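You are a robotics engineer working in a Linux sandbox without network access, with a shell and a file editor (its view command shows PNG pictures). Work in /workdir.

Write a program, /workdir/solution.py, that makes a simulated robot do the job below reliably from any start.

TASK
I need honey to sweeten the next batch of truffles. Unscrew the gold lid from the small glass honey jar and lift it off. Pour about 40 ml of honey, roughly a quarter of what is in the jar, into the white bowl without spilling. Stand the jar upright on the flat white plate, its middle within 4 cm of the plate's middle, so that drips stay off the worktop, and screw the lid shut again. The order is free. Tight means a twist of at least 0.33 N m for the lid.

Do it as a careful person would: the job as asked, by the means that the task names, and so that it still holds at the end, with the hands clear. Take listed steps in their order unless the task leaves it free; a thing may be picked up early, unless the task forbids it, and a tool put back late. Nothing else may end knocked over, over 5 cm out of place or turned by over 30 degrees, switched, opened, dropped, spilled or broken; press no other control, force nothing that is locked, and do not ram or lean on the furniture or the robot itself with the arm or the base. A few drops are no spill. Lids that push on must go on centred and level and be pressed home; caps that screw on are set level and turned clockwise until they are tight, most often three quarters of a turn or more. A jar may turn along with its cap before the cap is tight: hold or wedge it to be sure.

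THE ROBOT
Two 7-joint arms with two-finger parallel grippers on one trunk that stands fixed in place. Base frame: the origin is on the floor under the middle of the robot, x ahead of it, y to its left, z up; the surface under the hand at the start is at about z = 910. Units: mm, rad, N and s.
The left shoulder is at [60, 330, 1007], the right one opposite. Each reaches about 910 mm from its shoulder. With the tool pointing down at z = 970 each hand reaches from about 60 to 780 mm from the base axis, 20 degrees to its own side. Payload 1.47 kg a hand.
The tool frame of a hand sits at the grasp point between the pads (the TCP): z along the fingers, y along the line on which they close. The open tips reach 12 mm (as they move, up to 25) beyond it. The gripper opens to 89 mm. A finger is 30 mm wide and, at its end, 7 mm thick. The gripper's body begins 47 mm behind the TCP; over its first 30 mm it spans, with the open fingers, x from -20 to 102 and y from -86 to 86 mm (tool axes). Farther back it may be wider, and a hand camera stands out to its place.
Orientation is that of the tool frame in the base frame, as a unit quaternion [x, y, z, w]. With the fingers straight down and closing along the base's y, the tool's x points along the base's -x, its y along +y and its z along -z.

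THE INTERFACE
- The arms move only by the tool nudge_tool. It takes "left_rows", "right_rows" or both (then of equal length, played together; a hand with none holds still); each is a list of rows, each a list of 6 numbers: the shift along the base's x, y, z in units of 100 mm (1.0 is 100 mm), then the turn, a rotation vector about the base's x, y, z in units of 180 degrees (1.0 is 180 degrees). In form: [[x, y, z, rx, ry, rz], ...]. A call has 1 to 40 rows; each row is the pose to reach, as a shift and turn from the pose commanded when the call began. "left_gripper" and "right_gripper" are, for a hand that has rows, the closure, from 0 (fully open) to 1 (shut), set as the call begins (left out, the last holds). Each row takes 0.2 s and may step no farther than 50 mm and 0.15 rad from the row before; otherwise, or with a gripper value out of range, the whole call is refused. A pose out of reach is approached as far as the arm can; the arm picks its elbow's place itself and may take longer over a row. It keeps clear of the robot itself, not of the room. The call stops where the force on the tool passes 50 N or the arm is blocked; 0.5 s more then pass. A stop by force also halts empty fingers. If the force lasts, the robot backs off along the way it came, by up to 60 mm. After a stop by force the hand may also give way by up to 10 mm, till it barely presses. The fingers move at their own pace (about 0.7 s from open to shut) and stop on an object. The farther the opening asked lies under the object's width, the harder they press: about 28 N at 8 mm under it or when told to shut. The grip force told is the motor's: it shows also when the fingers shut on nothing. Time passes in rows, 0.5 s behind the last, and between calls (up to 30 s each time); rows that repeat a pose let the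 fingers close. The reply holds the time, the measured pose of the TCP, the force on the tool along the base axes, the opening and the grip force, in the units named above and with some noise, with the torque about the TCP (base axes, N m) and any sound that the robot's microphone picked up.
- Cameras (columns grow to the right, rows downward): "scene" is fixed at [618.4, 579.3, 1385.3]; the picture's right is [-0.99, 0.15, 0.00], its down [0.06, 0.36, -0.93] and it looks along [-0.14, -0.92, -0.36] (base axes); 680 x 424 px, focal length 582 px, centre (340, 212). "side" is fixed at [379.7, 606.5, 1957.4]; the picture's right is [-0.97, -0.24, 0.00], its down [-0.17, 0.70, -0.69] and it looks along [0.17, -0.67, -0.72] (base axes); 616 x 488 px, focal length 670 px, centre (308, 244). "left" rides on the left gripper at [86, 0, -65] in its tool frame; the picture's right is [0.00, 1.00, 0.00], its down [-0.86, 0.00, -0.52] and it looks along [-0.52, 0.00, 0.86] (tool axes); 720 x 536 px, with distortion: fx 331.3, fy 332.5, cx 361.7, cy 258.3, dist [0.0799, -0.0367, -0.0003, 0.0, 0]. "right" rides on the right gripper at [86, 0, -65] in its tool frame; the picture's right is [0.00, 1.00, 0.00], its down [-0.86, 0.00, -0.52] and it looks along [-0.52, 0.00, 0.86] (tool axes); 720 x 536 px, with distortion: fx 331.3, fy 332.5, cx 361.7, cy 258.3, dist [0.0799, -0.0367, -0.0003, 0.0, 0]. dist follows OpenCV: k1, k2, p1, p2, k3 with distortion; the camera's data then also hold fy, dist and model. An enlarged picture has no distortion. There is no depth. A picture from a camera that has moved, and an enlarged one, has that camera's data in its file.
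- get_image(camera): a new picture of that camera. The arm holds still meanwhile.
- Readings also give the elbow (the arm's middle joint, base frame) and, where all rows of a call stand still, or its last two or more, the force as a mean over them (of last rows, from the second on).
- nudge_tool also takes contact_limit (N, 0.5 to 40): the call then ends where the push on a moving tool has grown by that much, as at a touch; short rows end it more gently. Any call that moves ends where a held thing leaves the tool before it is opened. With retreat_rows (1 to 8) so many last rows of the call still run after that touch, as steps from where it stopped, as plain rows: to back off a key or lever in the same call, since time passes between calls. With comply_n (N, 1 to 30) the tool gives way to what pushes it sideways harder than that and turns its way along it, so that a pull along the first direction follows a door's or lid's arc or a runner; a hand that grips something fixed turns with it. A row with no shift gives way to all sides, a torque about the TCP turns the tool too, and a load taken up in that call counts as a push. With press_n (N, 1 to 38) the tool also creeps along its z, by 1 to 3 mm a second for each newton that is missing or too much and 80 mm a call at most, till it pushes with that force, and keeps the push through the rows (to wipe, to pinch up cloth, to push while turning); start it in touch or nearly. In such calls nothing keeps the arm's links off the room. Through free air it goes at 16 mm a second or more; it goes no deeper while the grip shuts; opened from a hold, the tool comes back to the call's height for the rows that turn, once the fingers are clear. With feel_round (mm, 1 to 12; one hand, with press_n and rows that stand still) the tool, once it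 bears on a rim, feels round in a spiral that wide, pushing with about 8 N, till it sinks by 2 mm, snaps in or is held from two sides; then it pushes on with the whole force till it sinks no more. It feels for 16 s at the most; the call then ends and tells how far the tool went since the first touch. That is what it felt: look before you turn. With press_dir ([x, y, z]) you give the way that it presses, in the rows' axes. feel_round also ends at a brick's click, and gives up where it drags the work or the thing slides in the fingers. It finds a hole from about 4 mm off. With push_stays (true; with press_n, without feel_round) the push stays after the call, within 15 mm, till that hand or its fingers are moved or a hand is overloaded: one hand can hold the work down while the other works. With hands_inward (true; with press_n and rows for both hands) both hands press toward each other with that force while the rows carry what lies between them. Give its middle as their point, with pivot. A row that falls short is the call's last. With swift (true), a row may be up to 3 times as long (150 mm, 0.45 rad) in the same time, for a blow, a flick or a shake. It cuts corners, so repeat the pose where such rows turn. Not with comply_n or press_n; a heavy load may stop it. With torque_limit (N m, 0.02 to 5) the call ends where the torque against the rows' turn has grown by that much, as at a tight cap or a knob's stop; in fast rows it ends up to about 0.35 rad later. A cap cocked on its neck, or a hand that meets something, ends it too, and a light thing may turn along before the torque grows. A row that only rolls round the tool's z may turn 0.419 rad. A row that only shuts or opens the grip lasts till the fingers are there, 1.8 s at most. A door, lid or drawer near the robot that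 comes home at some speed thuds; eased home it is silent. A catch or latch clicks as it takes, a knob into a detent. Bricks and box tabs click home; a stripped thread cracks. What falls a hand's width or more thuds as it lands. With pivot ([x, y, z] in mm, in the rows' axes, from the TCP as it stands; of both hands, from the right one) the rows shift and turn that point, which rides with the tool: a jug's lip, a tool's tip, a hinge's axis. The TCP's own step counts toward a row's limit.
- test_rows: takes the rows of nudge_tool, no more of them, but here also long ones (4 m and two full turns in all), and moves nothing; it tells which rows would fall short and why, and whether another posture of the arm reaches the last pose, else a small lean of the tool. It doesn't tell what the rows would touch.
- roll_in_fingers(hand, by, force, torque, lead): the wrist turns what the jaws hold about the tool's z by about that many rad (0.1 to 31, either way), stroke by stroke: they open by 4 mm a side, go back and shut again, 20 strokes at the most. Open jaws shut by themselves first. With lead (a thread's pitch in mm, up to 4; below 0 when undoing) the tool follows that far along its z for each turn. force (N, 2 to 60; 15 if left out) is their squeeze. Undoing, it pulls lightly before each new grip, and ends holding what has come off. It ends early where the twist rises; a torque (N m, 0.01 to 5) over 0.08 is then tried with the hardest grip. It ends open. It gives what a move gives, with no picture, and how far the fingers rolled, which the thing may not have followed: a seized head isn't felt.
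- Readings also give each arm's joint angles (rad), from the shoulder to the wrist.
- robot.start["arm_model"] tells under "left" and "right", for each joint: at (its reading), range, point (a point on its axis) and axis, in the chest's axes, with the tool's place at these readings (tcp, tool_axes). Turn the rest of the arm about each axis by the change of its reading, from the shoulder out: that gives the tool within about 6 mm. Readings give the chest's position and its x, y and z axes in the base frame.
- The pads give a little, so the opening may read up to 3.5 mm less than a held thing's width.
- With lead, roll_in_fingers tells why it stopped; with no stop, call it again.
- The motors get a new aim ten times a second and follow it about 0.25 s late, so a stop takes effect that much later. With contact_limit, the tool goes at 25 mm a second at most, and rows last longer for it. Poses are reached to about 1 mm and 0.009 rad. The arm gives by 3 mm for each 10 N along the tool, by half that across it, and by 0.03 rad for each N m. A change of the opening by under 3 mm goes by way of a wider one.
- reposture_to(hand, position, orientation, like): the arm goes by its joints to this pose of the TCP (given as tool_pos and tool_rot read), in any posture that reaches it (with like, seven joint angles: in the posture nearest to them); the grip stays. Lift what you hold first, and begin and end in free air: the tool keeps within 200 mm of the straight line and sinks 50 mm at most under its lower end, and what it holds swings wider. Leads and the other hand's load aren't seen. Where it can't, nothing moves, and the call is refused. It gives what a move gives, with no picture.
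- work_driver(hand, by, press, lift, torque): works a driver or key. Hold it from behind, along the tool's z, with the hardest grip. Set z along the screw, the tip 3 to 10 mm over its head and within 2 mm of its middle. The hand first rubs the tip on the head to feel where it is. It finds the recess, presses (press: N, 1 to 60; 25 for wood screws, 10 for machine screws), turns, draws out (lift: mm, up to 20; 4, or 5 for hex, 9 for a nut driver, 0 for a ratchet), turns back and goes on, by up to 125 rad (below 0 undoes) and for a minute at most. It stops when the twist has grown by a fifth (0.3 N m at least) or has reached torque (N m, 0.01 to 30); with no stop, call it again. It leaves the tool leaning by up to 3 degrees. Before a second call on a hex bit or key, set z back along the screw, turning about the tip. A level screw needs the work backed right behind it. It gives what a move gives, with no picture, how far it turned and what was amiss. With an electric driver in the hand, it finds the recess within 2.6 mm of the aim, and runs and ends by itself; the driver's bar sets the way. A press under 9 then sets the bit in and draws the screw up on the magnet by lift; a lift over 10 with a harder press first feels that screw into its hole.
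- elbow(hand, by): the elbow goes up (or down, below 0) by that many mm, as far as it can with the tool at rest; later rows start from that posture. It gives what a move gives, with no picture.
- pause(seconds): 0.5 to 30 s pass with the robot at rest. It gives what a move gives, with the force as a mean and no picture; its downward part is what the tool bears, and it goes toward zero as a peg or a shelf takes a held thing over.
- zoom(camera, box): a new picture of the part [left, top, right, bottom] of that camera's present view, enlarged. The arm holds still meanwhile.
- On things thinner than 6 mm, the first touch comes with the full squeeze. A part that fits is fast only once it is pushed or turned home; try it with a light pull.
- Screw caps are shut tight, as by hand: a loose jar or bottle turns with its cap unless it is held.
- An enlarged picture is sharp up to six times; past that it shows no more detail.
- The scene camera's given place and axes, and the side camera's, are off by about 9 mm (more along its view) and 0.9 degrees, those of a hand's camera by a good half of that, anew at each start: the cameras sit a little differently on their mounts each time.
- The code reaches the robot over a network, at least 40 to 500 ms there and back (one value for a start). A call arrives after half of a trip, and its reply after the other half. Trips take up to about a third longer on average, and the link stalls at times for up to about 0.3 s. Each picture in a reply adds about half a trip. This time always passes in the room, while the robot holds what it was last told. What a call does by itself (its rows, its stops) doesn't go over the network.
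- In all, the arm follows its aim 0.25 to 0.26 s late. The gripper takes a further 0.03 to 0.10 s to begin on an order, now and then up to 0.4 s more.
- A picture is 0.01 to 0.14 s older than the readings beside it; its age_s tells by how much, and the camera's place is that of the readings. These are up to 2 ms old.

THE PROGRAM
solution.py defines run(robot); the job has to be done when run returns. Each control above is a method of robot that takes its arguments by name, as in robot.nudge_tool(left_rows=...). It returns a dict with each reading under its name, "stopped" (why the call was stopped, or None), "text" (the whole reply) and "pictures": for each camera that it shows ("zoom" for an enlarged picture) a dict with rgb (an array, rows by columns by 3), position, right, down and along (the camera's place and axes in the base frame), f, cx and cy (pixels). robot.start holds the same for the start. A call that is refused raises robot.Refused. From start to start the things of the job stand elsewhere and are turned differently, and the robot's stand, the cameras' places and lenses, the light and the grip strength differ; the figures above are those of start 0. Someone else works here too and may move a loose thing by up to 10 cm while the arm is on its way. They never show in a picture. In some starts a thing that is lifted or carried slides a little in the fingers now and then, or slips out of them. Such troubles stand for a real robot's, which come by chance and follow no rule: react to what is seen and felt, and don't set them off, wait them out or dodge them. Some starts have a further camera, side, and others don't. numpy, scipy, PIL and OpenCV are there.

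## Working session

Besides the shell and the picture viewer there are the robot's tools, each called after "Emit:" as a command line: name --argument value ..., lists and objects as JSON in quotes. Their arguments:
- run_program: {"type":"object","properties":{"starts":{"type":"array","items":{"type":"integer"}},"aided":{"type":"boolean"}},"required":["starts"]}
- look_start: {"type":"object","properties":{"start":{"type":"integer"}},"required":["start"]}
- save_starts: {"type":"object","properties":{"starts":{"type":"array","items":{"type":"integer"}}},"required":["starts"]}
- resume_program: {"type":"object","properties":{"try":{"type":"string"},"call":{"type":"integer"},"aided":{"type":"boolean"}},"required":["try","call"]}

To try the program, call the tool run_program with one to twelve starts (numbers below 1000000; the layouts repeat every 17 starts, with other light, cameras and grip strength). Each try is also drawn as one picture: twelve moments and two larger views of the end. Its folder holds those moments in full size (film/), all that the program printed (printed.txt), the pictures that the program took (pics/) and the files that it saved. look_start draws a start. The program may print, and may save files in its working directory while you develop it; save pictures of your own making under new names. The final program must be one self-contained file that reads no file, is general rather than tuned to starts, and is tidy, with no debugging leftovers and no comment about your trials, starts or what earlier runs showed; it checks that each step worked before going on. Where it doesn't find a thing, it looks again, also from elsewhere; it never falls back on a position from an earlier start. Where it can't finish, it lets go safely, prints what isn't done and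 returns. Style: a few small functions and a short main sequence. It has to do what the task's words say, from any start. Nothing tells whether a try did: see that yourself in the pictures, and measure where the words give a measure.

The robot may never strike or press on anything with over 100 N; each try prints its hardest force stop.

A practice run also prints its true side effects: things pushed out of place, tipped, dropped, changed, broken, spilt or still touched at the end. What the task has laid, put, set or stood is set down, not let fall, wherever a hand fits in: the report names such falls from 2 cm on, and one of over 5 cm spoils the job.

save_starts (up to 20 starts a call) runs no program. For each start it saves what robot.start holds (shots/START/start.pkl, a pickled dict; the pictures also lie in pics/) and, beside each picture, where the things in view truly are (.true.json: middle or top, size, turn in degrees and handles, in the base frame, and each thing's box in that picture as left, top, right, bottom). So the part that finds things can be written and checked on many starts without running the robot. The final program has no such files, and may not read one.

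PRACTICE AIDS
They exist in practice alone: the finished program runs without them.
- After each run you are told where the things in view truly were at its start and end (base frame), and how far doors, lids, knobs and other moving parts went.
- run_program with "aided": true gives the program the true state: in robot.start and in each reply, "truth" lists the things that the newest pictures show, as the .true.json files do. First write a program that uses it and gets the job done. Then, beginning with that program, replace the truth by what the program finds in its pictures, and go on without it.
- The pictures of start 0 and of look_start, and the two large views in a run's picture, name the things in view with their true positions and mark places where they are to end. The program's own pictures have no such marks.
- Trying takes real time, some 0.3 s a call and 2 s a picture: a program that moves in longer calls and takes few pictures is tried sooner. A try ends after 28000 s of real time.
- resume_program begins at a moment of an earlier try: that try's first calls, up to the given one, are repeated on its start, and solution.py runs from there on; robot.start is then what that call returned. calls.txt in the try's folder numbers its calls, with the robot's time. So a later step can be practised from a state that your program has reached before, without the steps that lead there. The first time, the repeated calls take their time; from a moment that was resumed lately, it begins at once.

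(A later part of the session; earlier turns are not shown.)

```bash
cd /workdir && cat dev/show.sh dev/both.sh; ls runs/046_start140; for s in 132 133 134 135 136 137 138 139 140; do echo "== $s"; grep -n "roll_in" runs/046_start$s/calls.txt | cut -c1-260; done
```

```text
# show.sh log from to : compact log of the capper
cut -c1-260 $1 | grep -v "^      L" | sed 's/honey jar [^;]*;//; s/cereal bowl [^;]*;//; s/ T\[[^]]*\]//; s/ q\[.*//; s/nudge_tool//; s/the force on the tool changed.*/touch/; s/right_//g' | awk '/^\[/{printf "\n"} {sub(/^ +/," "); printf "%s", $0}' | awk -v a=$2 -v b=$3 -F'[][]' '$2>=a && $2<=b' | cut -c1-250
cut -c1-230 $1/log.txt | grep -v "fit_round\|fit_sides" | sed 's/cereal bowl [^;]*;//; s/ g[0-9.]* q\[.*//; s/nudge_tool//; s/tNone get_image//; s/np.float64//; s/the force on the tool changed.*/touch/' | awk '/^\[/{printf "\n"} {sub(/^ +/," "); printf "%s", $0}' | awk -v a=$2 -v b=$3 -F'[][]' '$2>=a && $2<=b' | cut -c1-260
calls.txt
film
film.png
pics
printed.txt
solution.py
== 132
34:34 80.3 s roll_in_fingers
85:85 248.8 s roll_in_fingers
90:90 264.5 s roll_in_fingers
== 133
34:34 83.7 s roll_in_fingers
94:94 280.0 s roll_in_fingers
98:98 296.0 s roll_in_fingers
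== 134
36:36 88.1 s roll_in_fingers
91:91 250.0 s roll_in_fingers
95:95 265.6 s roll_in_fingers
== 135
34:34 81.8 s roll_in_fingers
85:85 245.1 s roll_in_fingers
89:89 261.4 s roll_in_fingers
== 136
34:34 76.5 s roll_in_fingers
87:87 235.5 s roll_in_fingers
91:91 250.5 s roll_in_fingers
== 137
34:34 70.7 s roll_in_fingers
88:88 233.4 s roll_in_fingers
92:92 249.4 s roll_in_fingers
== 138
36:36 83.1 s roll_in_fingers
91:91 249.4 s roll_in_fingers
95:95 265.4 s roll_in_fingers
== 139
34:34 79.3 s roll_in_fingers
91:91 254.4 s roll_in_fingers
95:95 270.6 s roll_in_fingers
== 140
35:35 81.6 s roll_in_fingers
139:139 346.9 s roll_in_fingers
143:143 363.1 s roll_in_fingers
```

View /workdir/runs/046_start140/film.png

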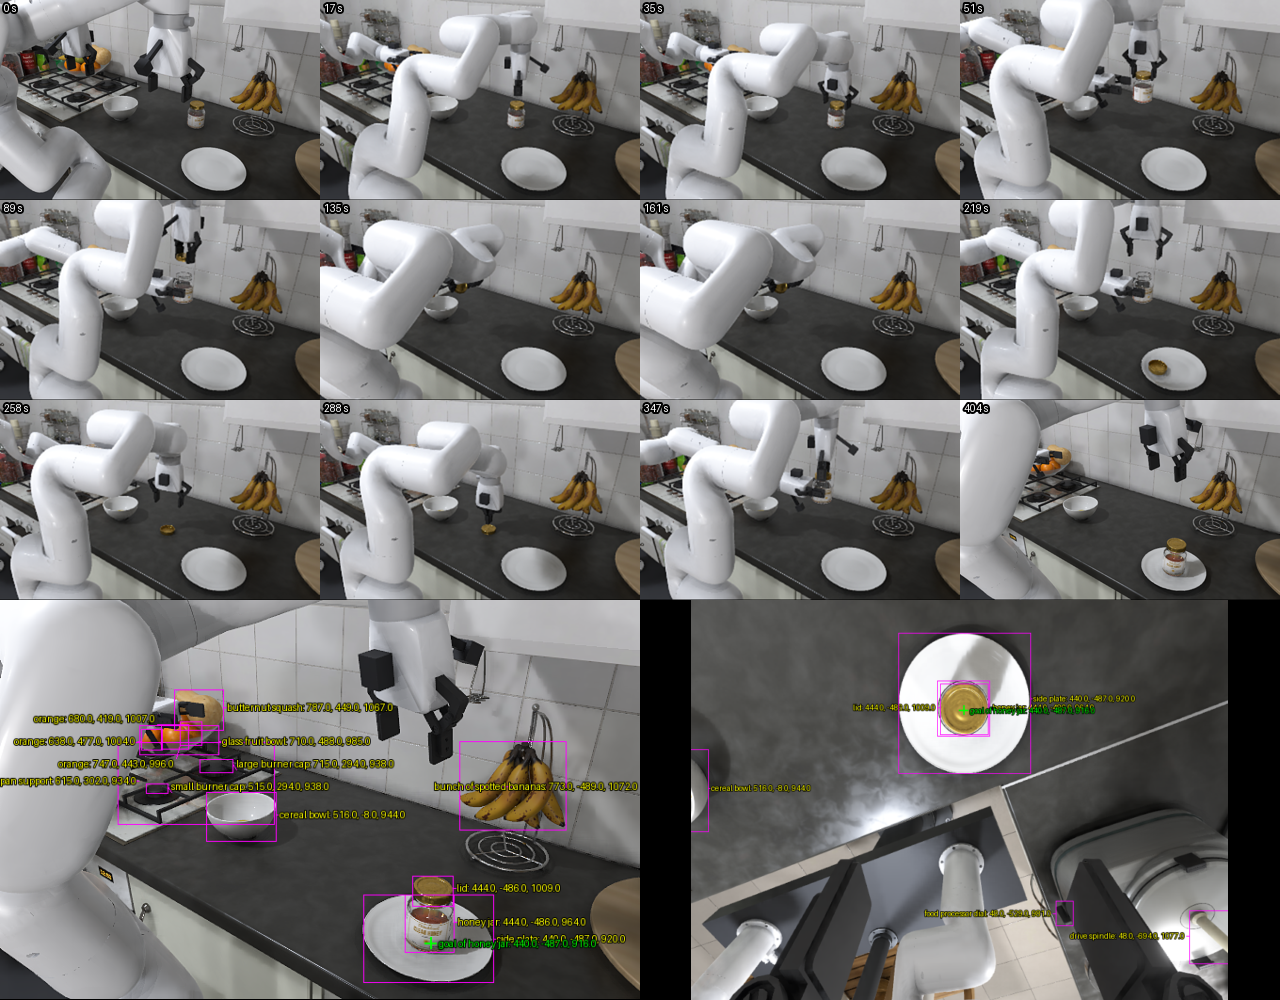

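```bash
cd /workdir && sed -n 33,100p runs/046_start140/calls.txt | tr '\n' ';' | cut -c1-2500; echo; ls runs/046_start140/pics | grep png | tr '\n' ' '; cat dev/mont.py
```

```text
33 58.0 s get_image;34 59.2 s nudge_tool;35 81.6 s roll_in_fingers;36 81.6 s get_image;37 82.0 s get_image;38 84.2 s get_image;39 89.1 s nudge_tool;40 92.5 s nudge_tool;41 96.4 s nudge_tool;42 96.5 s get_image;43 98.3 s nudge_tool;44 99.1 s nudge_tool;45 101.1 s nudge_tool;46 102.9 s nudge_tool;47 104.5 s nudge_tool;48 135.0 s pause;49 135.1 s get_image;50 136.7 s nudge_tool;51 139.8 s pause;52 139.9 s get_image;53 140.9 s nudge_tool;54 144.0 s pause;55 144.0 s get_image;56 145.1 s nudge_tool;57 148.2 s pause;58 148.3 s get_image;59 149.3 s nudge_tool;60 152.3 s pause;61 152.4 s get_image;62 153.4 s nudge_tool;63 156.5 s pause;64 156.6 s get_image;65 157.6 s nudge_tool;66 160.7 s pause;67 160.8 s get_image;68 161.7 s nudge_tool;69 164.8 s pause;70 166.2 s nudge_tool;71 196.8 s pause;72 198.4 s nudge_tool;73 200.1 s nudge_tool;74 201.7 s nudge_tool;75 202.5 s nudge_tool;76 205.9 s nudge_tool;77 207.3 s nudge_tool;78 208.5 s nudge_tool;79 212.7 s nudge_tool;80 216.9 s nudge_tool;81 216.9 s get_image;82 218.8 s get_image;83 222.4 s nudge_tool;84 223.6 s nudge_tool;85 223.7 s get_image;86 226.2 s nudge_tool;87 230.6 s nudge_tool;88 231.4 s nudge_tool;89 233.1 s nudge_tool;90 235.1 s nudge_tool;91 235.9 s nudge_tool;92 238.1 s nudge_tool;93 244.9 s nudge_tool;94 246.1 s nudge_tool;95 247.3 s nudge_tool;96 249.1 s nudge_tool;97 249.3 s get_image;98 251.6 s nudge_tool;99 254.9 s nudge_tool;100 255.7 s nudge_tool;

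000_left.png 000_right.png 000_scene.png 000_side.png 006_right.png 008_right.png 010_right.png 013_right.png 015_right.png 018_right.png 023_right.png 025_right.png 028_right.png 034_right.png 042_right.png 046_right.png 047_left.png 048_left.png 054_right.png 063_right.png 066_right.png 070_right.png 073_right.png 077_right.png 080_right.png 084_right.png 100_left.png 101_right.png 105_right.png 119_right.png 138_right.png 153_left.png 155_right.png 158_right.png 164_right.png 165_left.png 169_right.png 177_right.png 186_right.png 191_right.png 193_right.png import sys,cv2,numpy as np
def mont(files,out,cols,w=None):
    ims=[cv2.imread(f) for f in files]
    w=w or ims[0].shape[1]
    h=max(int(i.shape[0]*w/i.shape[1]) for i in ims)
    T=[]
    for f,i in zip(files,ims):
        r=cv2.resize(i,(w,int(i.shape[0]*w/i.shape[1])),interpolation=cv2.INTER_AREA)
        t=np.zeros((h,w,3),np.uint8);t[:r.shape[0]]=r
        cv2.putText(t,f[-34:],(3,14),0,0.45,(0,255,0),1)
        T.append(t)
    while len(T)%cols:T.append(np.zeros((h,w,3),np.uint8))
    cv2.imwrite(out,np.vstack([np.hstack(T[i:i+cols]) for i in range(0,len(T),cols)]))
if __name__=='__main__':
    mont(sys.argv[4:],sys.argv[1],int(sys.argv[2]),int(sys.argv[3]))
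```

```bash
cd /workdir && p=runs/046_start140/pics; python dev/mont.py /tmp/m140.png 3 420 $p/046_right.png $p/054_right.png $p/063_right.png $p/084_right.png $p/101_right.png $p/105_right.png; ls runs/046_start140/film
```

```text
00_0s.png
01_17s.png
02_35s.png
03_51s.png
04_89s.png
05_135s.png
06_161s.png
07_219s.png
08_258s.png
09_288s.png
10_347s.png
11_404s.png
```

View /tmp/m140.png

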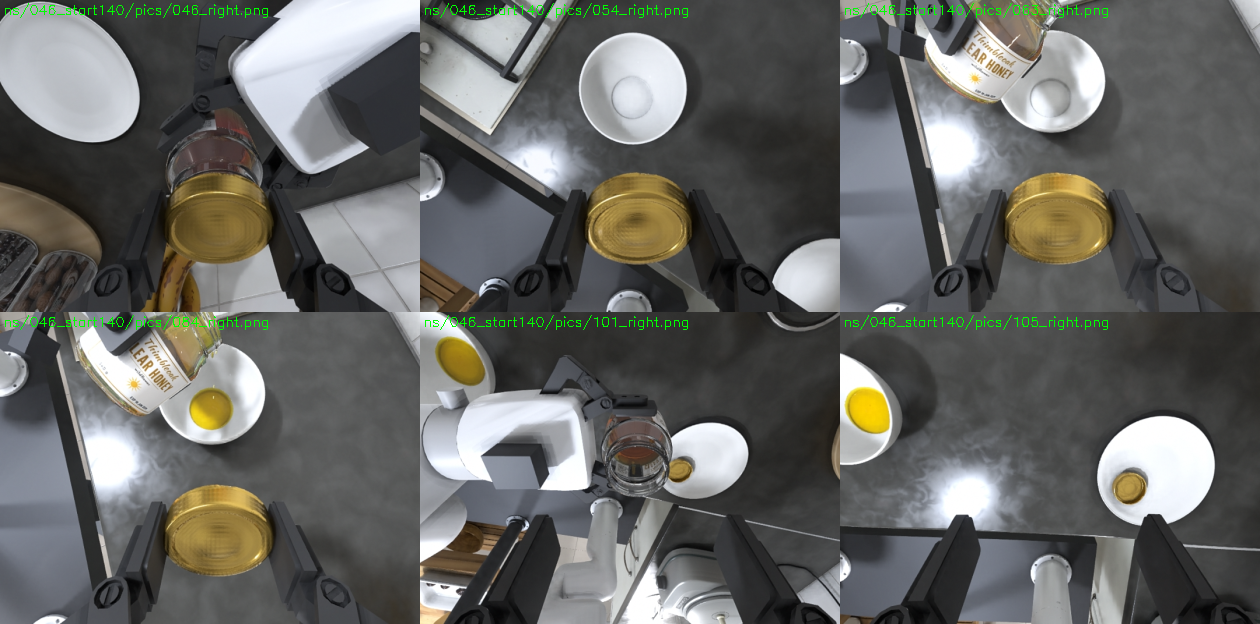

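Emit:
run_program --starts '[141,142,143,144,145,146,147,148,149,150,151,152]'

```text
start 141: the program ran to its end; ended at 303 s after 112 calls; force stops 0; side effects: none; picture: runs/047_start141/film.png
truly, at the start (base frame, mm): honey jar middle [458.0, -223.0, 958.0], turned 81.0 degrees; cereal bowl middle [617.0, -114.0, 944.0], turned 112.0 degrees; side plate top [540.0, -480.0, 916.0], turned -90.0 degrees; lid middle [458.0, -223.0, 1002.0], turned 81.0 degrees; food processor dial middle [148.0, -529.0, 981.0], turned to 0.0 degrees (shut 0.0, open 60.0)
truly, at the end (base frame, mm): honey jar middle [538.0, -488.0, 964.0], turned 45.0 degrees; cereal bowl middle [617.0, -114.0, 944.0], turned 112.0 degrees; side plate top [540.0, -480.0, 916.0], turned -90.0 degrees; lid middle [538.0, -488.0, 1009.0], turned 104.0 degrees; small burner cap middle [615.0, 294.0, 938.0], turned -90.0 degrees; pan support middle [715.0, 302.0, 934.0], turned -90.0 degrees; side plate middle [540.0, -480.0, 920.0], turned -90.0 degrees; large burner cap middle [815.0, 294.0, 938.0], turned -90.0 degrees; food processor dial middle [148.0, -529.0, 981.0], turned to 0.0 degrees (shut 0.0, open 60.0); orange middle [780.0, 418.0, 1007.0], turned 30.0 degrees; drive spindle middle [148.0, -694.0, 1077.0], turned to -0.0 degrees (shut 0.0, open 360.0); orange middle [738.0, 477.0, 1004.0], turned -44.0 degrees; food processor base middle [148.0, -666.0, 982.0], turned 180.0 degrees
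truly, parts that move: food processor dial turns from 0 (shut) to 60 (open) degrees: 0 at the start, 0 to 0 on the way, 0 at the end; spark button slides from 0 (shut) to 3 (open) mm: -0 at the start, -0 to -0 on the way, -0 at the end; front right hob knob turns from 0 (shut) to 160 (open) degrees: 0 at the start, 0 to 0 on the way, 0 at the end; back right hob knob turns from 0 (shut) to 160 (open) degrees: 0 at the start, 0 to 0 on the way, 0 at the end; back left hob knob turns from 0 (shut) to 160 (open) degrees: 0 at the start, 0 to 0 on the way, 0 at the end; oven timer dial turns from 0 (shut) to 270 (open) degrees: 0 at the start, 0 to 0 on the way, 0 at the end; drive spindle turns from 0 (shut) to 360 (open) degrees: -0 at the start, -0 to -0 on the way, -0 at the end; hazelnut jar clip turns from 0 (shut) to 100 (open) degrees: 0 at the start, 0 to 0 on the way, 0 at the end
Poured about 37 ml of honey

start 142: the program ran to its end; ended at 289 s after 114 calls; force stops 0; side effects: none; picture: runs/047_start142/film.png
truly, at the start (base frame, mm): honey jar middle [532.0, -170.0, 958.0], turned 70.0 degrees; cereal bowl middle [552.0, 23.0, 944.0], turned 134.0 degrees; side plate top [612.0, -373.0, 916.0], turned 135.0 degrees; lid middle [532.0, -170.0, 1002.0], turned 70.0 degrees; small burner cap middle [615.0, 294.0, 938.0], turned -90.0 degrees; spark button middle [485.0, 299.0, 920.0], slid to -0.0 (shut 0.0, open 3.0); pan support middle [715.0, 302.0, 934.0], turned -90.0 degrees; front right hob knob middle [487.0, 363.0, 927.0], turned to 0.0 degrees (shut 0.0, open 160.0); food processor dial middle [148.0, -529.0, 981.0], turned to 0.0 degrees (shut 0.0, open 60.0)
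truly, at the end (base frame, mm): honey jar middle [614.0, -373.0, 964.0], turned 40.0 degrees; cereal bowl middle [552.0, 23.0, 944.0], turned 134.0 degrees; side plate top [612.0, -373.0, 916.0], turned 135.0 degrees; lid middle [614.0, -373.0, 1009.0], turned 110.0 degrees; small burner cap middle [615.0, 294.0, 938.0], turned -90.0 degrees; spark button middle [485.0, 299.0, 920.0], slid to -0.0 (shut 0.0, open 3.0); front right hob knob middle [487.0, 363.0, 927.0], turned to 0.0 degrees (shut 0.0, open 160.0); pan support middle [715.0, 302.0, 934.0], turned -90.0 degrees; side plate middle [612.0, -373.0, 920.0], turned 135.0 degrees; back right hob knob middle [487.0, 419.0, 927.0], turned to 0.0 degrees (shut 0.0, open 160.0); large burner cap middle [815.0, 294.0, 938.0], turned -90.0 degrees; orange middle [780.0, 419.0, 1007.0], turned 30.0 degrees; orange middle [738.0, 477.0, 1004.0], turned -44.0 degrees; food processor dial middle [148.0, -529.0, 981.0], turned to 0.0 degrees (shut 0.0, open 60.0)
truly, parts that move: spark button slides from 0 (shut) to 3 (open) mm: -0 at the start, -0 to -0 on the way, -0 at the end; front right hob knob turns from 0 (shut) to 160 (open) degrees: 0 at the start, 0 to 0 on the way, 0 at the end; food processor dial turns from 0 (shut) to 60 (open) degrees: 0 at the start, 0 to 0 on the way, 0 at the end; back right hob knob turns from 0 (shut) to 160 (open) degrees: 0 at the start, 0 to 0 on the way, 0 at the end; oven timer dial turns from 0 (shut) to 270 (open) degrees: 0 at the start, 0 to 0 on the way, 0 at the end
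Poured about 37 ml of honey

start 143: the program ran to its end; ended at 343 s after 116 calls; force stops 0; side effects: none; picture: runs/047_start143/film.png
truly, at the start (base frame, mm): honey jar middle [335.0, -434.0, 958.0], turned -105.0 degrees; cereal bowl middle [626.0, -335.0, 944.0], turned -116.0 degrees; side plate top [440.0, -592.0, 916.0], turned -90.0 degrees; lid middle [335.0, -434.0, 1002.0], turned -105.0 degrees; small burner cap middle [515.0, 194.0, 938.0], turned -90.0 degrees; spark button middle [385.0, 199.0, 920.0], slid to -0.0 (shut 0.0, open 3.0); pan support middle [615.0, 202.0, 934.0], turned -90.0 degrees; front right hob knob middle [387.0, 263.0, 927.0], turned to 0.0 degrees (shut 0.0, open 160.0); large burner cap middle [715.0, 194.0, 938.0], turned -90.0 degrees
truly, at the end (base frame, mm): honey jar middle [441.0, -592.0, 964.0], turned -124.0 degrees; cereal bowl middle [626.0, -335.0, 944.0], turned -116.0 degrees; side plate top [440.0, -592.0, 916.0], turned -90.0 degrees; small burner cap middle [515.0, 194.0, 938.0], turned -90.0 degrees; pan support middle [615.0, 202.0, 934.0], turned -90.0 degrees; lid middle [441.0, -592.0, 1009.0], turned -66.0 degrees; orange middle [680.0, 318.0, 1007.0], turned 30.0 degrees; large burner cap middle [715.0, 194.0, 938.0], turned -90.0 degrees; orange middle [638.0, 377.0, 1004.0], turned -44.0 degrees; green apple middle [691.0, 396.0, 1050.0], turned -65.0 degrees; butternut squash middle [787.0, 349.0, 1067.0], turned -26.0 degrees; orange middle [747.0, 343.0, 996.0], turned 51.0 degrees; back left hob knob middle [387.0, 375.0, 927.0], turned to 0.0 degrees (shut 0.0, open 160.0); green apple middle [707.0, 395.0, 991.0], turned -94.0 degrees; glass fruit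 bowl middle [710.0, 388.0, 985.0], turned -90.0 degrees; side plate middle [440.0, -592.0, 920.0], turned -90.0 degrees
truly, parts that move: spark button slides from 0 (shut) to 3 (open) mm: -0 at the start, -0 to -0 on the way, -0 at the end; front right hob knob turns from 0 (shut) to 160 (open) degrees: 0 at the start, 0 to 0 on the way, 0 at the end; back left hob knob turns from 0 (shut) to 160 (open) degrees: 0 at the start, 0 to 0 on the way, 0 at the end; front left hob knob turns from 0 (shut) to 160 (open) degrees: 0 at the start, 0 to 0 on the way, 0 at the end; food processor dial turns from 0 (shut) to 60 (open) degrees: 0 at the start, 0 to 0 on the way, 0 at the end; walnut jar lid turns from 0 (shut) to 150 (open) degrees: -0 at the start, -0 to -0 on the way, -0 at the end; raisin jar lid turns from 0 (shut) to 150 (open) degrees: -0 at the start, -0 to -0 on the way, -0 at the end
Poured about 37 ml of honey

start 144: the program ran to its end; ended at 329 s after 119 calls; force stops 0; side effects: none; picture: runs/047_start144/film.png
truly, at the start (base frame, mm): honey jar middle [678.0, -222.0, 958.0], turned 48.0 degrees; cereal bowl middle [669.0, -22.0, 944.0], turned 89.0 degrees; side plate top [444.0, -423.0, 916.0], turned -81.0 degrees; side plate middle [444.0, -423.0, 920.0], turned -81.0 degrees; food processor dial middle [98.0, -529.0, 981.0], turned to 0.0 degrees (shut 0.0, open 60.0); spark button middle [435.0, 299.0, 920.0], slid to -0.0 (shut 0.0, open 3.0)
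truly, at the end (base frame, mm): honey jar middle [446.0, -423.0, 964.0], turned 23.0 degrees; cereal bowl middle [669.0, -22.0, 944.0], turned 89.0 degrees; side plate top [444.0, -423.0, 916.0], turned -81.0 degrees; lid middle [446.0, -423.0, 1009.0], turned 71.0 degrees; small burner cap middle [565.0, 294.0, 938.0], turned -90.0 degrees; spark button middle [435.0, 299.0, 920.0], slid to -0.0 (shut 0.0, open 3.0); pan support middle [665.0, 302.0, 934.0], turned -90.0 degrees; side plate middle [444.0, -423.0, 920.0], turned -81.0 degrees; large burner cap middle [765.0, 294.0, 938.0], turned -90.0 degrees; orange middle [730.0, 418.0, 1007.0], turned 30.0 degrees; food processor dial middle [98.0, -529.0, 981.0], turned to 0.0 degrees (shut 0.0, open 60.0); butternut squash middle [837.0, 449.0, 1067.0], turned -26.0 degrees; glass fruit bowl middle [760.0, 488.0, 985.0], turned -90.0 degrees; drive spindle middle [98.0, -694.0, 1077.0], turned to -0.0 degrees (shut 0.0, open 360.0)
truly, parts that move: food processor dial turns from 0 (shut) to 60 (open) degrees: 0 at the start, 0 to 0 on the way, 0 at the end; spark button slides from 0 (shut) to 3 (open) mm: -0 at the start, -0 to -0 on the way, -0 at the end; front right hob knob turns from 0 (shut) to 160 (open) degrees: 0 at the start, 0 to 0 on the way, 0 at the end; back right hob knob turns from 0 (shut) to 160 (open) degrees: 0 at the start, 0 to 0 on the way, 0 at the end; drive spindle turns from 0 (shut) to 360 (open) degrees: -0 at the start, -0 to -0 on the way, -0 at the end
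Poured about 45 ml of honey

start 145: the program ran to its end; ended at 352 s after 127 calls; force stops 0; side effects: none; picture: runs/047_start145/film.png
truly, at the start (base frame, mm): honey jar middle [703.0, -160.0, 958.0], turned -143.0 degrees; cereal bowl middle [524.0, -163.0, 944.0], turned 175.0 degrees; side plate top [495.0, -429.0, 916.0], turned 30.0 degrees; back left hob knob middle [487.0, 475.0, 927.0], turned to 0.0 degrees (shut 0.0, open 160.0); front left hob knob middle [487.0, 531.0, 927.0], turned to 0.0 degrees (shut 0.0, open 160.0); back right hob knob middle [487.0, 419.0, 927.0], turned to 0.0 degrees (shut 0.0, open 160.0); front right hob knob middle [487.0, 363.0, 927.0], turned to 0.0 degrees (shut 0.0, open 160.0); pecan jar clip middle [518.0, 783.0, 1105.0], turned to 0.0 degrees (shut 0.0, open 100.0); medium burner cap middle [615.0, 596.0, 938.0], turned -90.0 degrees; spark button middle [485.0, 299.0, 920.0], slid to -0.0 (shut 0.0, open 3.0); food processor dial middle [148.0, -529.0, 981.0], turned to 0.0 degrees (shut 0.0, open 60.0); orange middle [738.0, 477.0, 1004.0], turned -44.0 degrees; side plate middle [495.0, -429.0, 920.0], turned 30.0 degrees; pecan jar lid middle [538.0, 838.0, 1114.0], turned to -0.0 degrees (shut 0.0, open 150.0); small burner cap middle [615.0, 294.0, 938.0], turned -90.0 degrees; green measuring spoon middle [476.0, 759.0, 917.0], turned -15.0 degrees
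truly, at the end (base frame, mm): honey jar middle [497.0, -429.0, 964.0], turned -164.0 degrees; cereal bowl middle [524.0, -163.0, 944.0], turned 175.0 degrees; side plate top [495.0, -429.0, 916.0], turned 30.0 degrees; lid middle [497.0, -429.0, 1009.0], turned -73.0 degrees; small burner cap middle [615.0, 294.0, 938.0], turned -90.0 degrees; spark button middle [485.0, 299.0, 920.0], slid to -0.0 (shut 0.0, open 3.0); front right hob knob middle [487.0, 363.0, 927.0], turned to 0.0 degrees (shut 0.0, open 160.0); pan support middle [715.0, 302.0, 934.0], turned -90.0 degrees; side plate middle [495.0, -429.0, 920.0], turned 30.0 degrees; back right hob knob middle [487.0, 419.0, 927.0], turned to 0.0 degrees (shut 0.0, open 160.0); back left hob knob middle [487.0, 475.0, 927.0], turned to 0.0 degrees (shut 0.0, open 160.0); orange middle [780.0, 418.0, 1007.0], turned 30.0 degrees; food processor dial middle [148.0, -529.0, 981.0], turned to 0.0 degrees (shut 0.0, open 60.0); orange middle [738.0, 477.0, 1004.0], turned -44.0 degrees; drive spindle middle [148.0, -694.0, 1077.0], turned to -0.0 degrees (shut 0.0, open 360.0); front left hob knob middle [487.0, 531.0, 927.0], turned to 0.0 degrees (shut 0.0, open 160.0)
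truly, parts that move: back left hob knob turns from 0 (shut) to 160 (open) degrees: 0 at the start, 0 to 0 on the way, 0 at the end; front left hob knob turns from 0 (shut) to 160 (open) degrees: 0 at the start, 0 to 0 on the way, 0 at the end; back right hob knob turns from 0 (shut) to 160 (open) degrees: 0 at the start, 0 to 0 on the way, 0 at the end; front right hob knob turns from 0 (shut) to 160 (open) degrees: 0 at the start, 0 to 0 on the way, 0 at the end; pecan jar clip turns from 0 (shut) to 100 (open) degrees: 0 at the start, 0 to 0 on the way, 0 at the end; spark button slides from 0 (shut) to 3 (open) mm: -0 at the start, -0 to -0 on the way, -0 at the end; food processor dial turns from 0 (shut) to 60 (open) degrees: 0 at the start, 0 to 0 on the way, 0 at the end; pecan jar lid turns from 0 (shut) to 150 (open) degrees: -0 at the start, -0 to -0 on the way, -0 at the end
Poured about 42 ml of honey

start 146: the program ran to its end; ended at 368 s after 129 calls; force stops 0; side effects: none; picture: runs/047_start146/film.png
truly, at the start (base frame, mm): honey jar middle [622.0, -242.0, 958.0], turned 108.0 degrees; cereal bowl middle [480.0, -29.0, 944.0], turned -163.0 degrees; side plate top [588.0, -415.0, 916.0], turned -86.0 degrees; small burner cap middle [615.0, 294.0, 938.0], turned -90.0 degrees; spark button middle [485.0, 299.0, 920.0], slid to -0.0 (shut 0.0, open 3.0); lid middle [622.0, -242.0, 1002.0], turned 108.0 degrees; food processor dial middle [148.0, -529.0, 981.0], turned to 0.0 degrees (shut 0.0, open 60.0); pan support middle [715.0, 302.0, 934.0], turned -90.0 degrees; front right hob knob middle [487.0, 363.0, 927.0], turned to 0.0 degrees (shut 0.0, open 160.0); back right hob knob middle [487.0, 419.0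, 927.0], turned to 0.0 degrees (shut 0.0, open 160.0); large burner cap middle [815.0, 294.0, 938.0], turned -90.0 degrees
truly, at the end (base frame, mm): honey jar middle [590.0, -417.0, 964.0], turned 93.0 degrees; cereal bowl middle [480.0, -29.0, 944.0], turned -163.0 degrees; side plate top [588.0, -415.0, 916.0], turned -86.0 degrees; lid middle [590.0, -417.0, 1009.0], turned 149.0 degrees; small burner cap middle [615.0, 294.0, 938.0], turned -90.0 degrees; spark button middle [485.0, 299.0, 920.0], slid to -0.0 (shut 0.0, open 3.0); front right hob knob middle [487.0, 363.0, 927.0], turned to 0.0 degrees (shut 0.0, open 160.0); pan support middle [715.0, 302.0, 934.0], turned -90.0 degrees; side plate middle [588.0, -415.0, 920.0], turned -86.0 degrees; back right hob knob middle [487.0, 419.0, 927.0], turned to 0.0 degrees (shut 0.0, open 160.0); large burner cap middle [815.0, 294.0, 938.0], turned -90.0 degrees; back left hob knob middle [487.0, 475.0, 927.0], turned to 0.0 degrees (shut 0.0, open 160.0); orange middle [780.0, 418.0, 1007.0], turned 30.0 degrees; orange middle [738.0, 477.0, 1004.0], turned -44.0 degrees; food processor dial middle [148.0, -529.0, 981.0], turned to 0.0 degrees (shut 0.0, open 60.0); oven timer dial middle [406.0, 345.0, 781.0], turned to 0.0 degrees (shut 0.0, open 270.0)
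truly, parts that move: spark button slides from 0 (shut) to 3 (open) mm: -0 at the start, -0 to -0 on the way, -0 at the end; food processor dial turns from 0 (shut) to 60 (open) degrees: 0 at the start, 0 to 0 on the way, 0 at the end; front right hob knob turns from 0 (shut) to 160 (open) degrees: 0 at the start, 0 to 0 on the way, 0 at the end; back right hob knob turns from 0 (shut) to 160 (open) degrees: 0 at the start, 0 to 0 on the way, 0 at the end; back left hob knob turns from 0 (shut) to 160 (open) degrees: 0 at the start, 0 to 0 on the way, 0 at the end; oven timer dial turns from 0 (shut) to 270 (open) degrees: 0 at the start, 0 to 0 on the way, 0 at the end; front left hob knob turns from 0 (shut) to 160 (open) degrees: 0 at the start, 0 to 0 on the way, 0 at the end
Poured about 41 ml of honey

start 147: the program ran to its end; ended at 311 s after 119 calls; force stops 0; side effects: none; picture: runs/047_start147/film.png
truly, at the start (base frame, mm): honey jar middle [730.0, -232.0, 958.0], turned 160.0 degrees; cereal bowl middle [594.0, -33.0, 944.0], turned 16.0 degrees; side plate top [540.0, -483.0, 916.0], turned -90.0 degrees; food processor dial middle [148.0, -529.0, 981.0], turned to 0.0 degrees (shut 0.0, open 60.0); spark button middle [485.0, 299.0, 920.0], slid to -0.0 (shut 0.0, open 3.0)
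truly, at the end (base frame, mm): honey jar middle [540.0, -481.0, 964.0], turned 119.0 degrees; cereal bowl middle [594.0, -33.0, 944.0], turned 16.0 degrees; side plate top [540.0, -483.0, 916.0], turned -90.0 degrees; lid middle [540.0, -481.0, 1009.0], turned 178.0 degrees; pan support middle [715.0, 302.0, 934.0], turned -90.0 degrees; side plate middle [540.0, -483.0, 920.0], turned -90.0 degrees; food processor dial middle [148.0, -529.0, 981.0], turned to 0.0 degrees (shut 0.0, open 60.0); drive spindle middle [148.0, -694.0, 1077.0], turned to -0.0 degrees (shut 0.0, open 360.0)
truly, parts that move: food processor dial turns from 0 (shut) to 60 (open) degrees: 0 at the start, 0 to 0 on the way, 0 at the end; spark button slides from 0 (shut) to 3 (open) mm: -0 at the start, -0 to -0 on the way, -0 at the end; front right hob knob turns from 0 (shut) to 160 (open) degrees: 0 at the start, 0 to 0 on the way, 0 at the end; back right hob knob turns from 0 (shut) to 160 (open) degrees: 0 at the start, 0 to 0 on the way, 0 at the end; oven timer dial turns from 0 (shut) to 270 (open) degrees: 0 at the start, 0 to 0 on the way, 0 at the end; drive spindle turns from 0 (shut) to 360 (open) degrees: -0 at the start, -0 to -0 on the way, -0 at the end; hazelnut jar clip turns from 0 (shut) to 100 (open) degrees: 0 at the start, 0 to 0 on the way, 0 at the end
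Poured about 43 ml of honey

start 148: the program ran to its end; ended at 329 s after 116 calls; force stops 0; side effects: none; picture: runs/047_start148/film.png
truly, at the start (base frame, mm): honey jar middle [447.0, -173.0, 958.0], turned 10.0 degrees; cereal bowl middle [754.0, -77.0, 944.0], turned -14.0 degrees; side plate top [469.0, -379.0, 916.0], turned -81.0 degrees; lid middle [447.0, -173.0, 1002.0], turned 10.0 degrees; side plate middle [469.0, -379.0, 920.0], turned -81.0 degrees; food processor dial middle [98.0, -529.0, 981.0], turned to 0.0 degrees (shut 0.0, open 60.0); food processor base middle [98.0, -666.0, 982.0], turned 180.0 degrees
truly, at the end (base frame, mm): honey jar middle [470.0, -376.0, 964.0], turned -22.0 degrees; cereal bowl middle [754.0, -77.0, 944.0], turned -14.0 degrees; side plate top [469.0, -379.0, 916.0], turned -81.0 degrees; lid middle [470.0, -376.0, 1009.0], turned 47.0 degrees; small burner cap middle [565.0, 294.0, 938.0], turned -90.0 degrees; spark button middle [435.0, 299.0, 920.0], slid to -0.0 (shut 0.0, open 3.0); pan support middle [665.0, 302.0, 934.0], turned -90.0 degrees; front right hob knob middle [437.0, 363.0, 927.0], turned to 0.0 degrees (shut 0.0, open 160.0); side plate middle [469.0, -379.0, 920.0], turned -81.0 degrees; large burner cap middle [765.0, 294.0, 938.0], turned -90.0 degrees; back right hob knob middle [437.0, 419.0, 927.0], turned to 0.0 degrees (shut 0.0, open 160.0); orange middle [730.0, 418.0, 1007.0], turned 30.0 degrees; orange middle [688.0, 477.0, 1004.0], turned -44.0 degrees; green apple middle [741.0, 496.0, 1050.0], turned -65.0 degrees; butternut squash middle [837.0, 449.0, 1067.0], turned -26.0 degrees; orange middle [797.0, 443.0, 996.0], turned 51.0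 degrees
truly, parts that move: food processor dial turns from 0 (shut) to 60 (open) degrees: 0 at the start, 0 to 0 on the way, 0 at the end; spark button slides from 0 (shut) to 3 (open) mm: -0 at the start, -0 to -0 on the way, -0 at the end; front right hob knob turns from 0 (shut) to 160 (open) degrees: 0 at the start, 0 to 0 on the way, 0 at the end; back right hob knob turns from 0 (shut) to 160 (open) degrees: 0 at the start, 0 to 0 on the way, 0 at the end; back left hob knob turns from 0 (shut) to 160 (open) degrees: 0 at the start, 0 to 0 on the way, 0 at the end
Poured about 42 ml of honey

start 149: the program ran to its end; ended at 316 s after 114 calls; force stops 0; side effects: none; picture: runs/047_start149/film.png
truly, at the start (base frame, mm): honey jar middle [647.0, -144.0, 958.0], turned 28.0 degrees; cereal bowl middle [486.0, 33.0, 944.0], turned 118.0 degrees; side plate top [536.0, -353.0, 916.0], turned -119.0 degrees; lid middle [647.0, -144.0, 1002.0], turned 28.0 degrees; small burner cap middle [565.0, 294.0, 938.0], turned -90.0 degrees; pan support middle [665.0, 302.0, 934.0], turned -90.0 degrees; spark button middle [435.0, 299.0, 920.0], slid to -0.0 (shut 0.0, open 3.0); side plate middle [536.0, -353.0, 920.0], turned -119.0 degrees; large burner cap middle [765.0, 294.0, 938.0], turned -90.0 degrees; front right hob knob middle [437.0, 363.0, 927.0], turned to 0.0 degrees (shut 0.0, open 160.0)
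truly, at the end (base frame, mm): honey jar middle [537.0, -352.0, 964.0], turned 6.0 degrees; cereal bowl middle [486.0, 33.0, 944.0], turned 118.0 degrees; side plate top [536.0, -353.0, 916.0], turned -119.0 degrees; lid middle [537.0, -352.0, 1009.0], turned 74.0 degrees; small burner cap middle [565.0, 294.0, 938.0], turned -90.0 degrees; pan support middle [665.0, 302.0, 934.0], turned -90.0 degrees; front right hob knob middle [437.0, 363.0, 927.0], turned to 0.0 degrees (shut 0.0, open 160.0); side plate middle [536.0, -353.0, 920.0], turned -119.0 degrees; back right hob knob middle [437.0, 419.0, 927.0], turned to 0.0 degrees (shut 0.0, open 160.0); orange middle [730.0, 418.0, 1007.0], turned 30.0 degrees; orange middle [688.0, 477.0, 1004.0], turned -44.0 degrees; back left hob knob middle [437.0, 475.0, 927.0], turned to 0.0 degrees (shut 0.0, open 160.0); green apple middle [741.0, 496.0, 1050.0], turned -65.0 degrees; butternut squash middle [837.0, 449.0, 1067.0], turned -26.0 degrees; orange middle [797.0, 443.0, 996.0], turned 51.0 degrees; wire masher middle [875.0, -378.0, 1328.0], turned -90.0 degrees
truly, parts that move: spark button slides from 0 (shut) to 3 (open) mm: -0 at the start, -0 to -0 on the way, -0 at the end; front right hob knob turns from 0 (shut) to 160 (open) degrees: 0 at the start, 0 to 0 on the way, 0 at the end; back right hob knob turns from 0 (shut) to 160 (open) degrees: 0 at the start, 0 to 0 on the way, 0 at the end; back left hob knob turns from 0 (shut) to 160 (open) degrees: 0 at the start, 0 to 0 on the way, 0 at the end; oven timer dial turns from 0 (shut) to 270 (open) degrees: 0 at the start, 0 to 0 on the way, 0 at the end
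Poured about 43 ml of honey

start 150: the program ran to its end; ended at 318 s after 140 calls; force stops 0; side effects: none; picture: runs/047_start150/film.png
truly, at the start (base frame, mm): honey jar middle [443.0, -270.0, 958.0], turned 35.0 degrees; cereal bowl middle [578.0, -52.0, 944.0], turned -15.0 degrees; side plate top [540.0, -458.0, 916.0], turned -90.0 degrees; lid middle [443.0, -270.0, 1002.0], turned 35.0 degrees; food processor dial middle [148.0, -529.0, 981.0], turned to 0.0 degrees (shut 0.0, open 60.0); drive spindle middle [148.0, -694.0, 1077.0], turned to -0.0 degrees (shut 0.0, open 360.0)
truly, at the end (base frame, mm): honey jar middle [542.0, -259.0, 958.0], turned 27.0 degrees; cereal bowl middle [578.0, -52.0, 944.0], turned -15.0 degrees; side plate top [540.0, -458.0, 916.0], turned -90.0 degrees; small burner cap middle [615.0, 294.0, 938.0], turned -90.0 degrees; lid middle [463.0, -158.0, 917.0], turned 19.0 degrees; side plate middle [540.0, -458.0, 920.0], turned -90.0 degrees; pan support middle [715.0, 302.0, 934.0], turned -90.0 degrees; orange middle [780.0, 419.0, 1007.0], turned 30.0 degrees; bunch of spotted bananas middle [873.0, -489.0, 1072.0], turned -108.0 degrees; wire masher middle [925.0, -378.0, 1328.0], turned -90.0 degrees
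truly, parts that move: food processor dial turns from 0 (shut) to 60 (open) degrees: 0 at the start, 0 to 0 on the way, 0 at the end; drive spindle turns from 0 (shut) to 360 (open) degrees: -0 at the start, -0 to -0 on the way, -0 at the end; spark button slides from 0 (shut) to 3 (open) mm: -0 at the start, -0 to -0 on the way, -0 at the end; front right hob knob turns from 0 (shut) to 160 (open) degrees: 0 at the start, 0 to 0 on the way, 0 at the end; back right hob knob turns from 0 (shut) to 160 (open) degrees: 0 at the start, 0 to 0 on the way, 0 at the end; oven timer dial turns from 0 (shut) to 270 (open) degrees: 0 at the start, 0 to 0 on the way, 0 at the end
Poured about 36 ml of honey
Not done: screw the lid shut (the lid is not seen at the hand)
Not done: stand the jar on the plate (the jar is not shut)

start 151: the program ran to its end; ended at 338 s after 111 calls; force stops 0; side effects: none; picture: runs/047_start151/film.png
truly, at the start (base frame, mm): honey jar middle [725.0, -85.0, 958.0], turned 54.0 degrees; cereal bowl middle [477.0, -50.0, 944.0], turned 132.0 degrees; side plate top [583.0, -388.0, 916.0], turned 11.0 degrees; food processor dial middle [148.0, -529.0, 981.0], turned to 0.0 degrees (shut 0.0, open 60.0)
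truly, at the end (base frame, mm): honey jar middle [581.0, -387.0, 964.0], turned 23.0 degrees; cereal bowl middle [477.0, -50.0, 944.0], turned 132.0 degrees; side plate top [583.0, -388.0, 916.0], turned 11.0 degrees; lid middle [581.0, -387.0, 1009.0], turned 81.0 degrees; pan support middle [715.0, 302.0, 934.0], turned -90.0 degrees; side plate middle [583.0, -388.0, 920.0], turned 11.0 degrees; food processor dial middle [148.0, -529.0, 981.0], turned to 0.0 degrees (shut 0.0, open 60.0)
truly, parts that move: food processor dial turns from 0 (shut) to 60 (open) degrees: 0 at the start, 0 to 0 on the way, 0 at the end; spark button slides from 0 (shut) to 3 (open) mm: -0 at the start, -0 to -0 on the way, -0 at the end; front right hob knob turns from 0 (shut) to 160 (open) degrees: 0 at the start, 0 to 0 on the way, 0 at the end; back right hob knob turns from 0 (shut) to 160 (open) degrees: 0 at the start, 0 to 0 on the way, 0 at the end; back left hob knob turns from 0 (shut) to 160 (open) degrees: 0 at the start, 0 to 0 on the way, 0 at the end; oven timer dial turns from 0 (shut) to 270 (open) degrees: 0 at the start, 0 to 0 on the way, 0 at the end; front left hob knob turns from 0 (shut) to 160 (open) degrees: 0 at the start, 0 to 0 on the way, 0 at the end
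Poured about 45 ml of honey

start 152: the program ran to its end; ended at 320 s after 115 calls; force stops 0; side effects: none; picture: runs/047_start152/film.png
truly, at the start (base frame, mm): honey jar middle [690.0, -237.0, 958.0], turned -60.0 degrees; cereal bowl middle [682.0, -45.0, 944.0], turned 160.0 degrees; side plate top [445.0, -353.0, 916.0], turned 81.0 degrees; spark button middle [435.0, 299.0, 920.0], slid to -0.0 (shut 0.0, open 3.0)
truly, at the end (base frame, mm): honey jar middle [444.0, -352.0, 964.0], turned -79.0 degrees; cereal bowl middle [682.0, -45.0, 944.0], turned 160.0 degrees; side plate top [445.0, -353.0, 916.0], turned 81.0 degrees; lid middle [444.0, -352.0, 1009.0], turned -11.0 degrees; small burner cap middle [565.0, 294.0, 938.0], turned -90.0 degrees; spark button middle [435.0, 299.0, 920.0], slid to -0.0 (shut 0.0, open 3.0); pan support middle [665.0, 302.0, 934.0], turned -90.0 degrees; front right hob knob middle [437.0, 363.0, 927.0], turned to 0.0 degrees (shut 0.0, open 160.0); side plate middle [445.0, -353.0, 920.0], turned 81.0 degrees; large burner cap middle [765.0, 294.0, 938.0], turned -90.0 degrees; back right hob knob middle [437.0, 419.0, 927.0], turned to 0.0 degrees (shut 0.0, open 160.0); orange middle [730.0, 419.0, 1007.0], turned 30.0 degrees; orange middle [688.0, 477.0, 1004.0], turned -44.0 degrees; back left hob knob middle [437.0, 475.0, 927.0], turned to 0.0 degrees (shut 0.0, open 160.0); green apple middle [741.0, 496.0, 1050.0], turned -65.0 degrees; butternut squash middle [837.0, 449.0, 1067.0], turned -26.0 degrees
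truly, parts that move: spark button slides from 0 (shut) to 3 (open) mm: -0 at the start, -0 to -0 on the way, -0 at the end; front right hob knob turns from 0 (shut) to 160 (open) degrees: 0 at the start, 0 to 0 on the way, 0 at the end; back right hob knob turns from 0 (shut) to 160 (open) degrees: 0 at the start, 0 to 0 on the way, 0 at the end; back left hob knob turns from 0 (shut) to 160 (open) degrees: 0 at the start, 0 to 0 on the way, 0 at the end; food processor dial turns from 0 (shut) to 60 (open) degrees: 0 at the start, 0 to 0 on the way, 0 at the end
Poured about 40 ml of honey
```

```bash
cd /workdir && sed -n 60,140p runs/047_start150/calls.txt | tr '\n' ';' | cut -c1-2500; echo; ls runs/047_start150/pics | grep png | tr '\n' ' '
```

```text
60 146.3 s get_image;61 147.3 s nudge_tool;62 150.4 s pause;63 150.5 s get_image;64 151.4 s nudge_tool;65 154.5 s pause;66 154.7 s get_image;67 155.6 s nudge_tool;68 158.7 s pause;69 160.1 s nudge_tool;70 190.7 s pause;71 192.3 s nudge_tool;72 194.1 s nudge_tool;73 196.1 s nudge_tool;74 197.2 s nudge_tool;75 200.4 s nudge_tool;76 204.4 s nudge_tool;77 204.4 s get_image;78 206.5 s get_image;79 208.0 s nudge_tool;80 208.1 s get_image;81 209.1 s nudge_tool;82 209.9 s nudge_tool;83 211.9 s nudge_tool;84 212.1 s get_image;85 213.3 s nudge_tool;86 213.4 s get_image;87 214.7 s nudge_tool;88 215.9 s nudge_tool;89 220.3 s nudge_tool;90 221.1 s nudge_tool;91 221.2 s get_image;92 223.2 s get_image;93 224.4 s nudge_tool;94 224.5 s get_image;95 225.8 s nudge_tool;96 234.2 s roll_in_fingers;97 235.3 s nudge_tool;98 236.1 s nudge_tool;99 236.2 s get_image;100 238.7 s get_image;101 239.7 s nudge_tool;102 240.5 s nudge_tool;103 240.6 s get_image;104 242.7 s get_image;105 243.8 s nudge_tool;106 244.6 s nudge_tool;107 244.6 s get_image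;108 246.8 s get_image;109 247.8 s nudge_tool;110 248.6 s nudge_tool;111 248.7 s get_image;112 250.8 s get_image;113 251.8 s nudge_tool;114 254.3 s nudge_tool;115 255.0 s nudge_tool;116 255.8 s nudge_tool;117 258.8 s nudge_tool;118 263.0 s nudge_tool;119 275.9 s nudge_tool;120 276.9 s nudge_tool;121 278.1 s nudge_tool;122 279.1 s nudge_tool;123 281.4 s nudge_tool;124 285.5 s nudge_tool;125 285.6 s get_image;126 290.8 s nudge_tool;127 292.5 s nudge_tool;128 295.0 s nudge_tool;129 295.7 s nudge_tool;130 296.9 s nudge_tool;131 298.1 s nudge_tool;132 300.6 s nudge_tool;133 302.0 s nudge_tool;134 302.8 s nudge_tool;135 303.6 s nudge_tool;136 313.2 s nudge_tool;137 314.5 s nudge_tool;138 315.7 s nudge_tool;139 316.5 s nudge_tool;140 317.7 s nudge_tool;

000_left.png 000_right.png 000_scene.png 000_side.png 005_right.png 008_right.png 010_right.png 012_right.png 015_right.png 017_right.png 022_right.png 024_right.png 027_right.png 033_right.png 040_right.png 044_right.png 045_left.png 046_left.png 052_right.png 061_right.png 064_right.png 068_right.png 071_right.png 075_right.png 078_right.png 082_right.png 095_left.png 096_right.png 098_right.png 102_right.png 104_right.png 110_left.png 111_right.png 113_right.png 119_left.png 120_right.png 123_left.png 124_right.png 127_left.png 128_right.png 132_left.png 133_right.png 148_left.png 
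```

View /workdir/runs/047_start150/film.png

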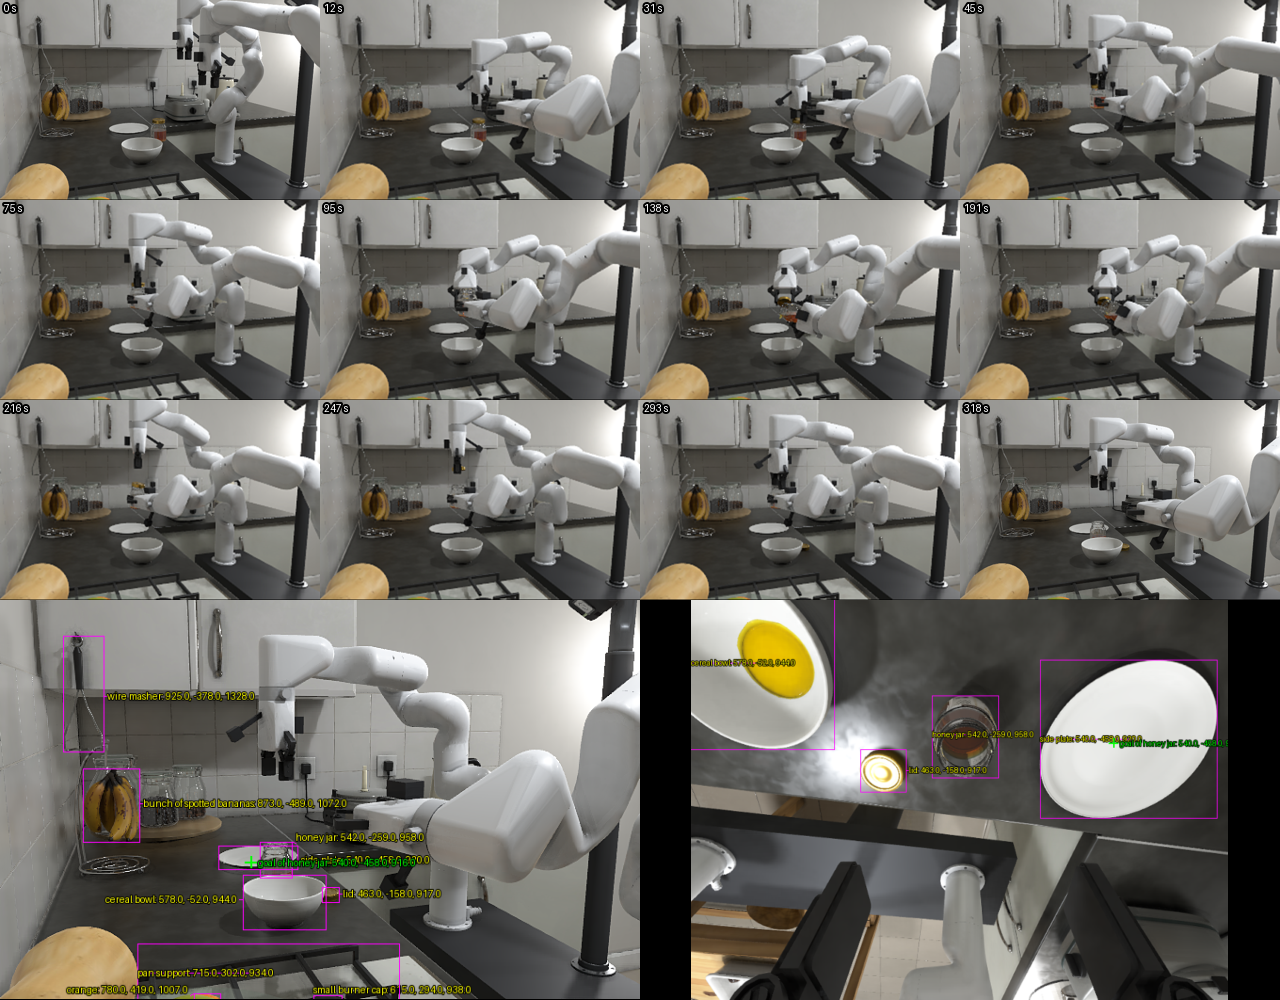

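```bash
cd /workdir && p=runs/047_start150/pics; python dev/mont.py /tmp/m150.png 3 430 $p/082_right.png $p/095_left.png $p/096_right.png $p/098_right.png $p/102_right.png $p/104_right.png $p/111_right.png $p/113_right.png $p/120_right.png; cat $p/096_right.json | head -c 600
```

```text
{"position": [457.0, -237.7, 1304.3], "right": [0.2642, 0.9644, 0.0025], "down": [0.8274, -0.228, 0.5132], "along": [0.4955, -0.1336, -0.8583], "f": 331.3, "cx": 361.7, "cy": 258.3, "fy": 332.5, "dist": [0.0799, -0.0367, -0.0003, 0.0, 0], "model": "radial", "age_s": 0.046}
```

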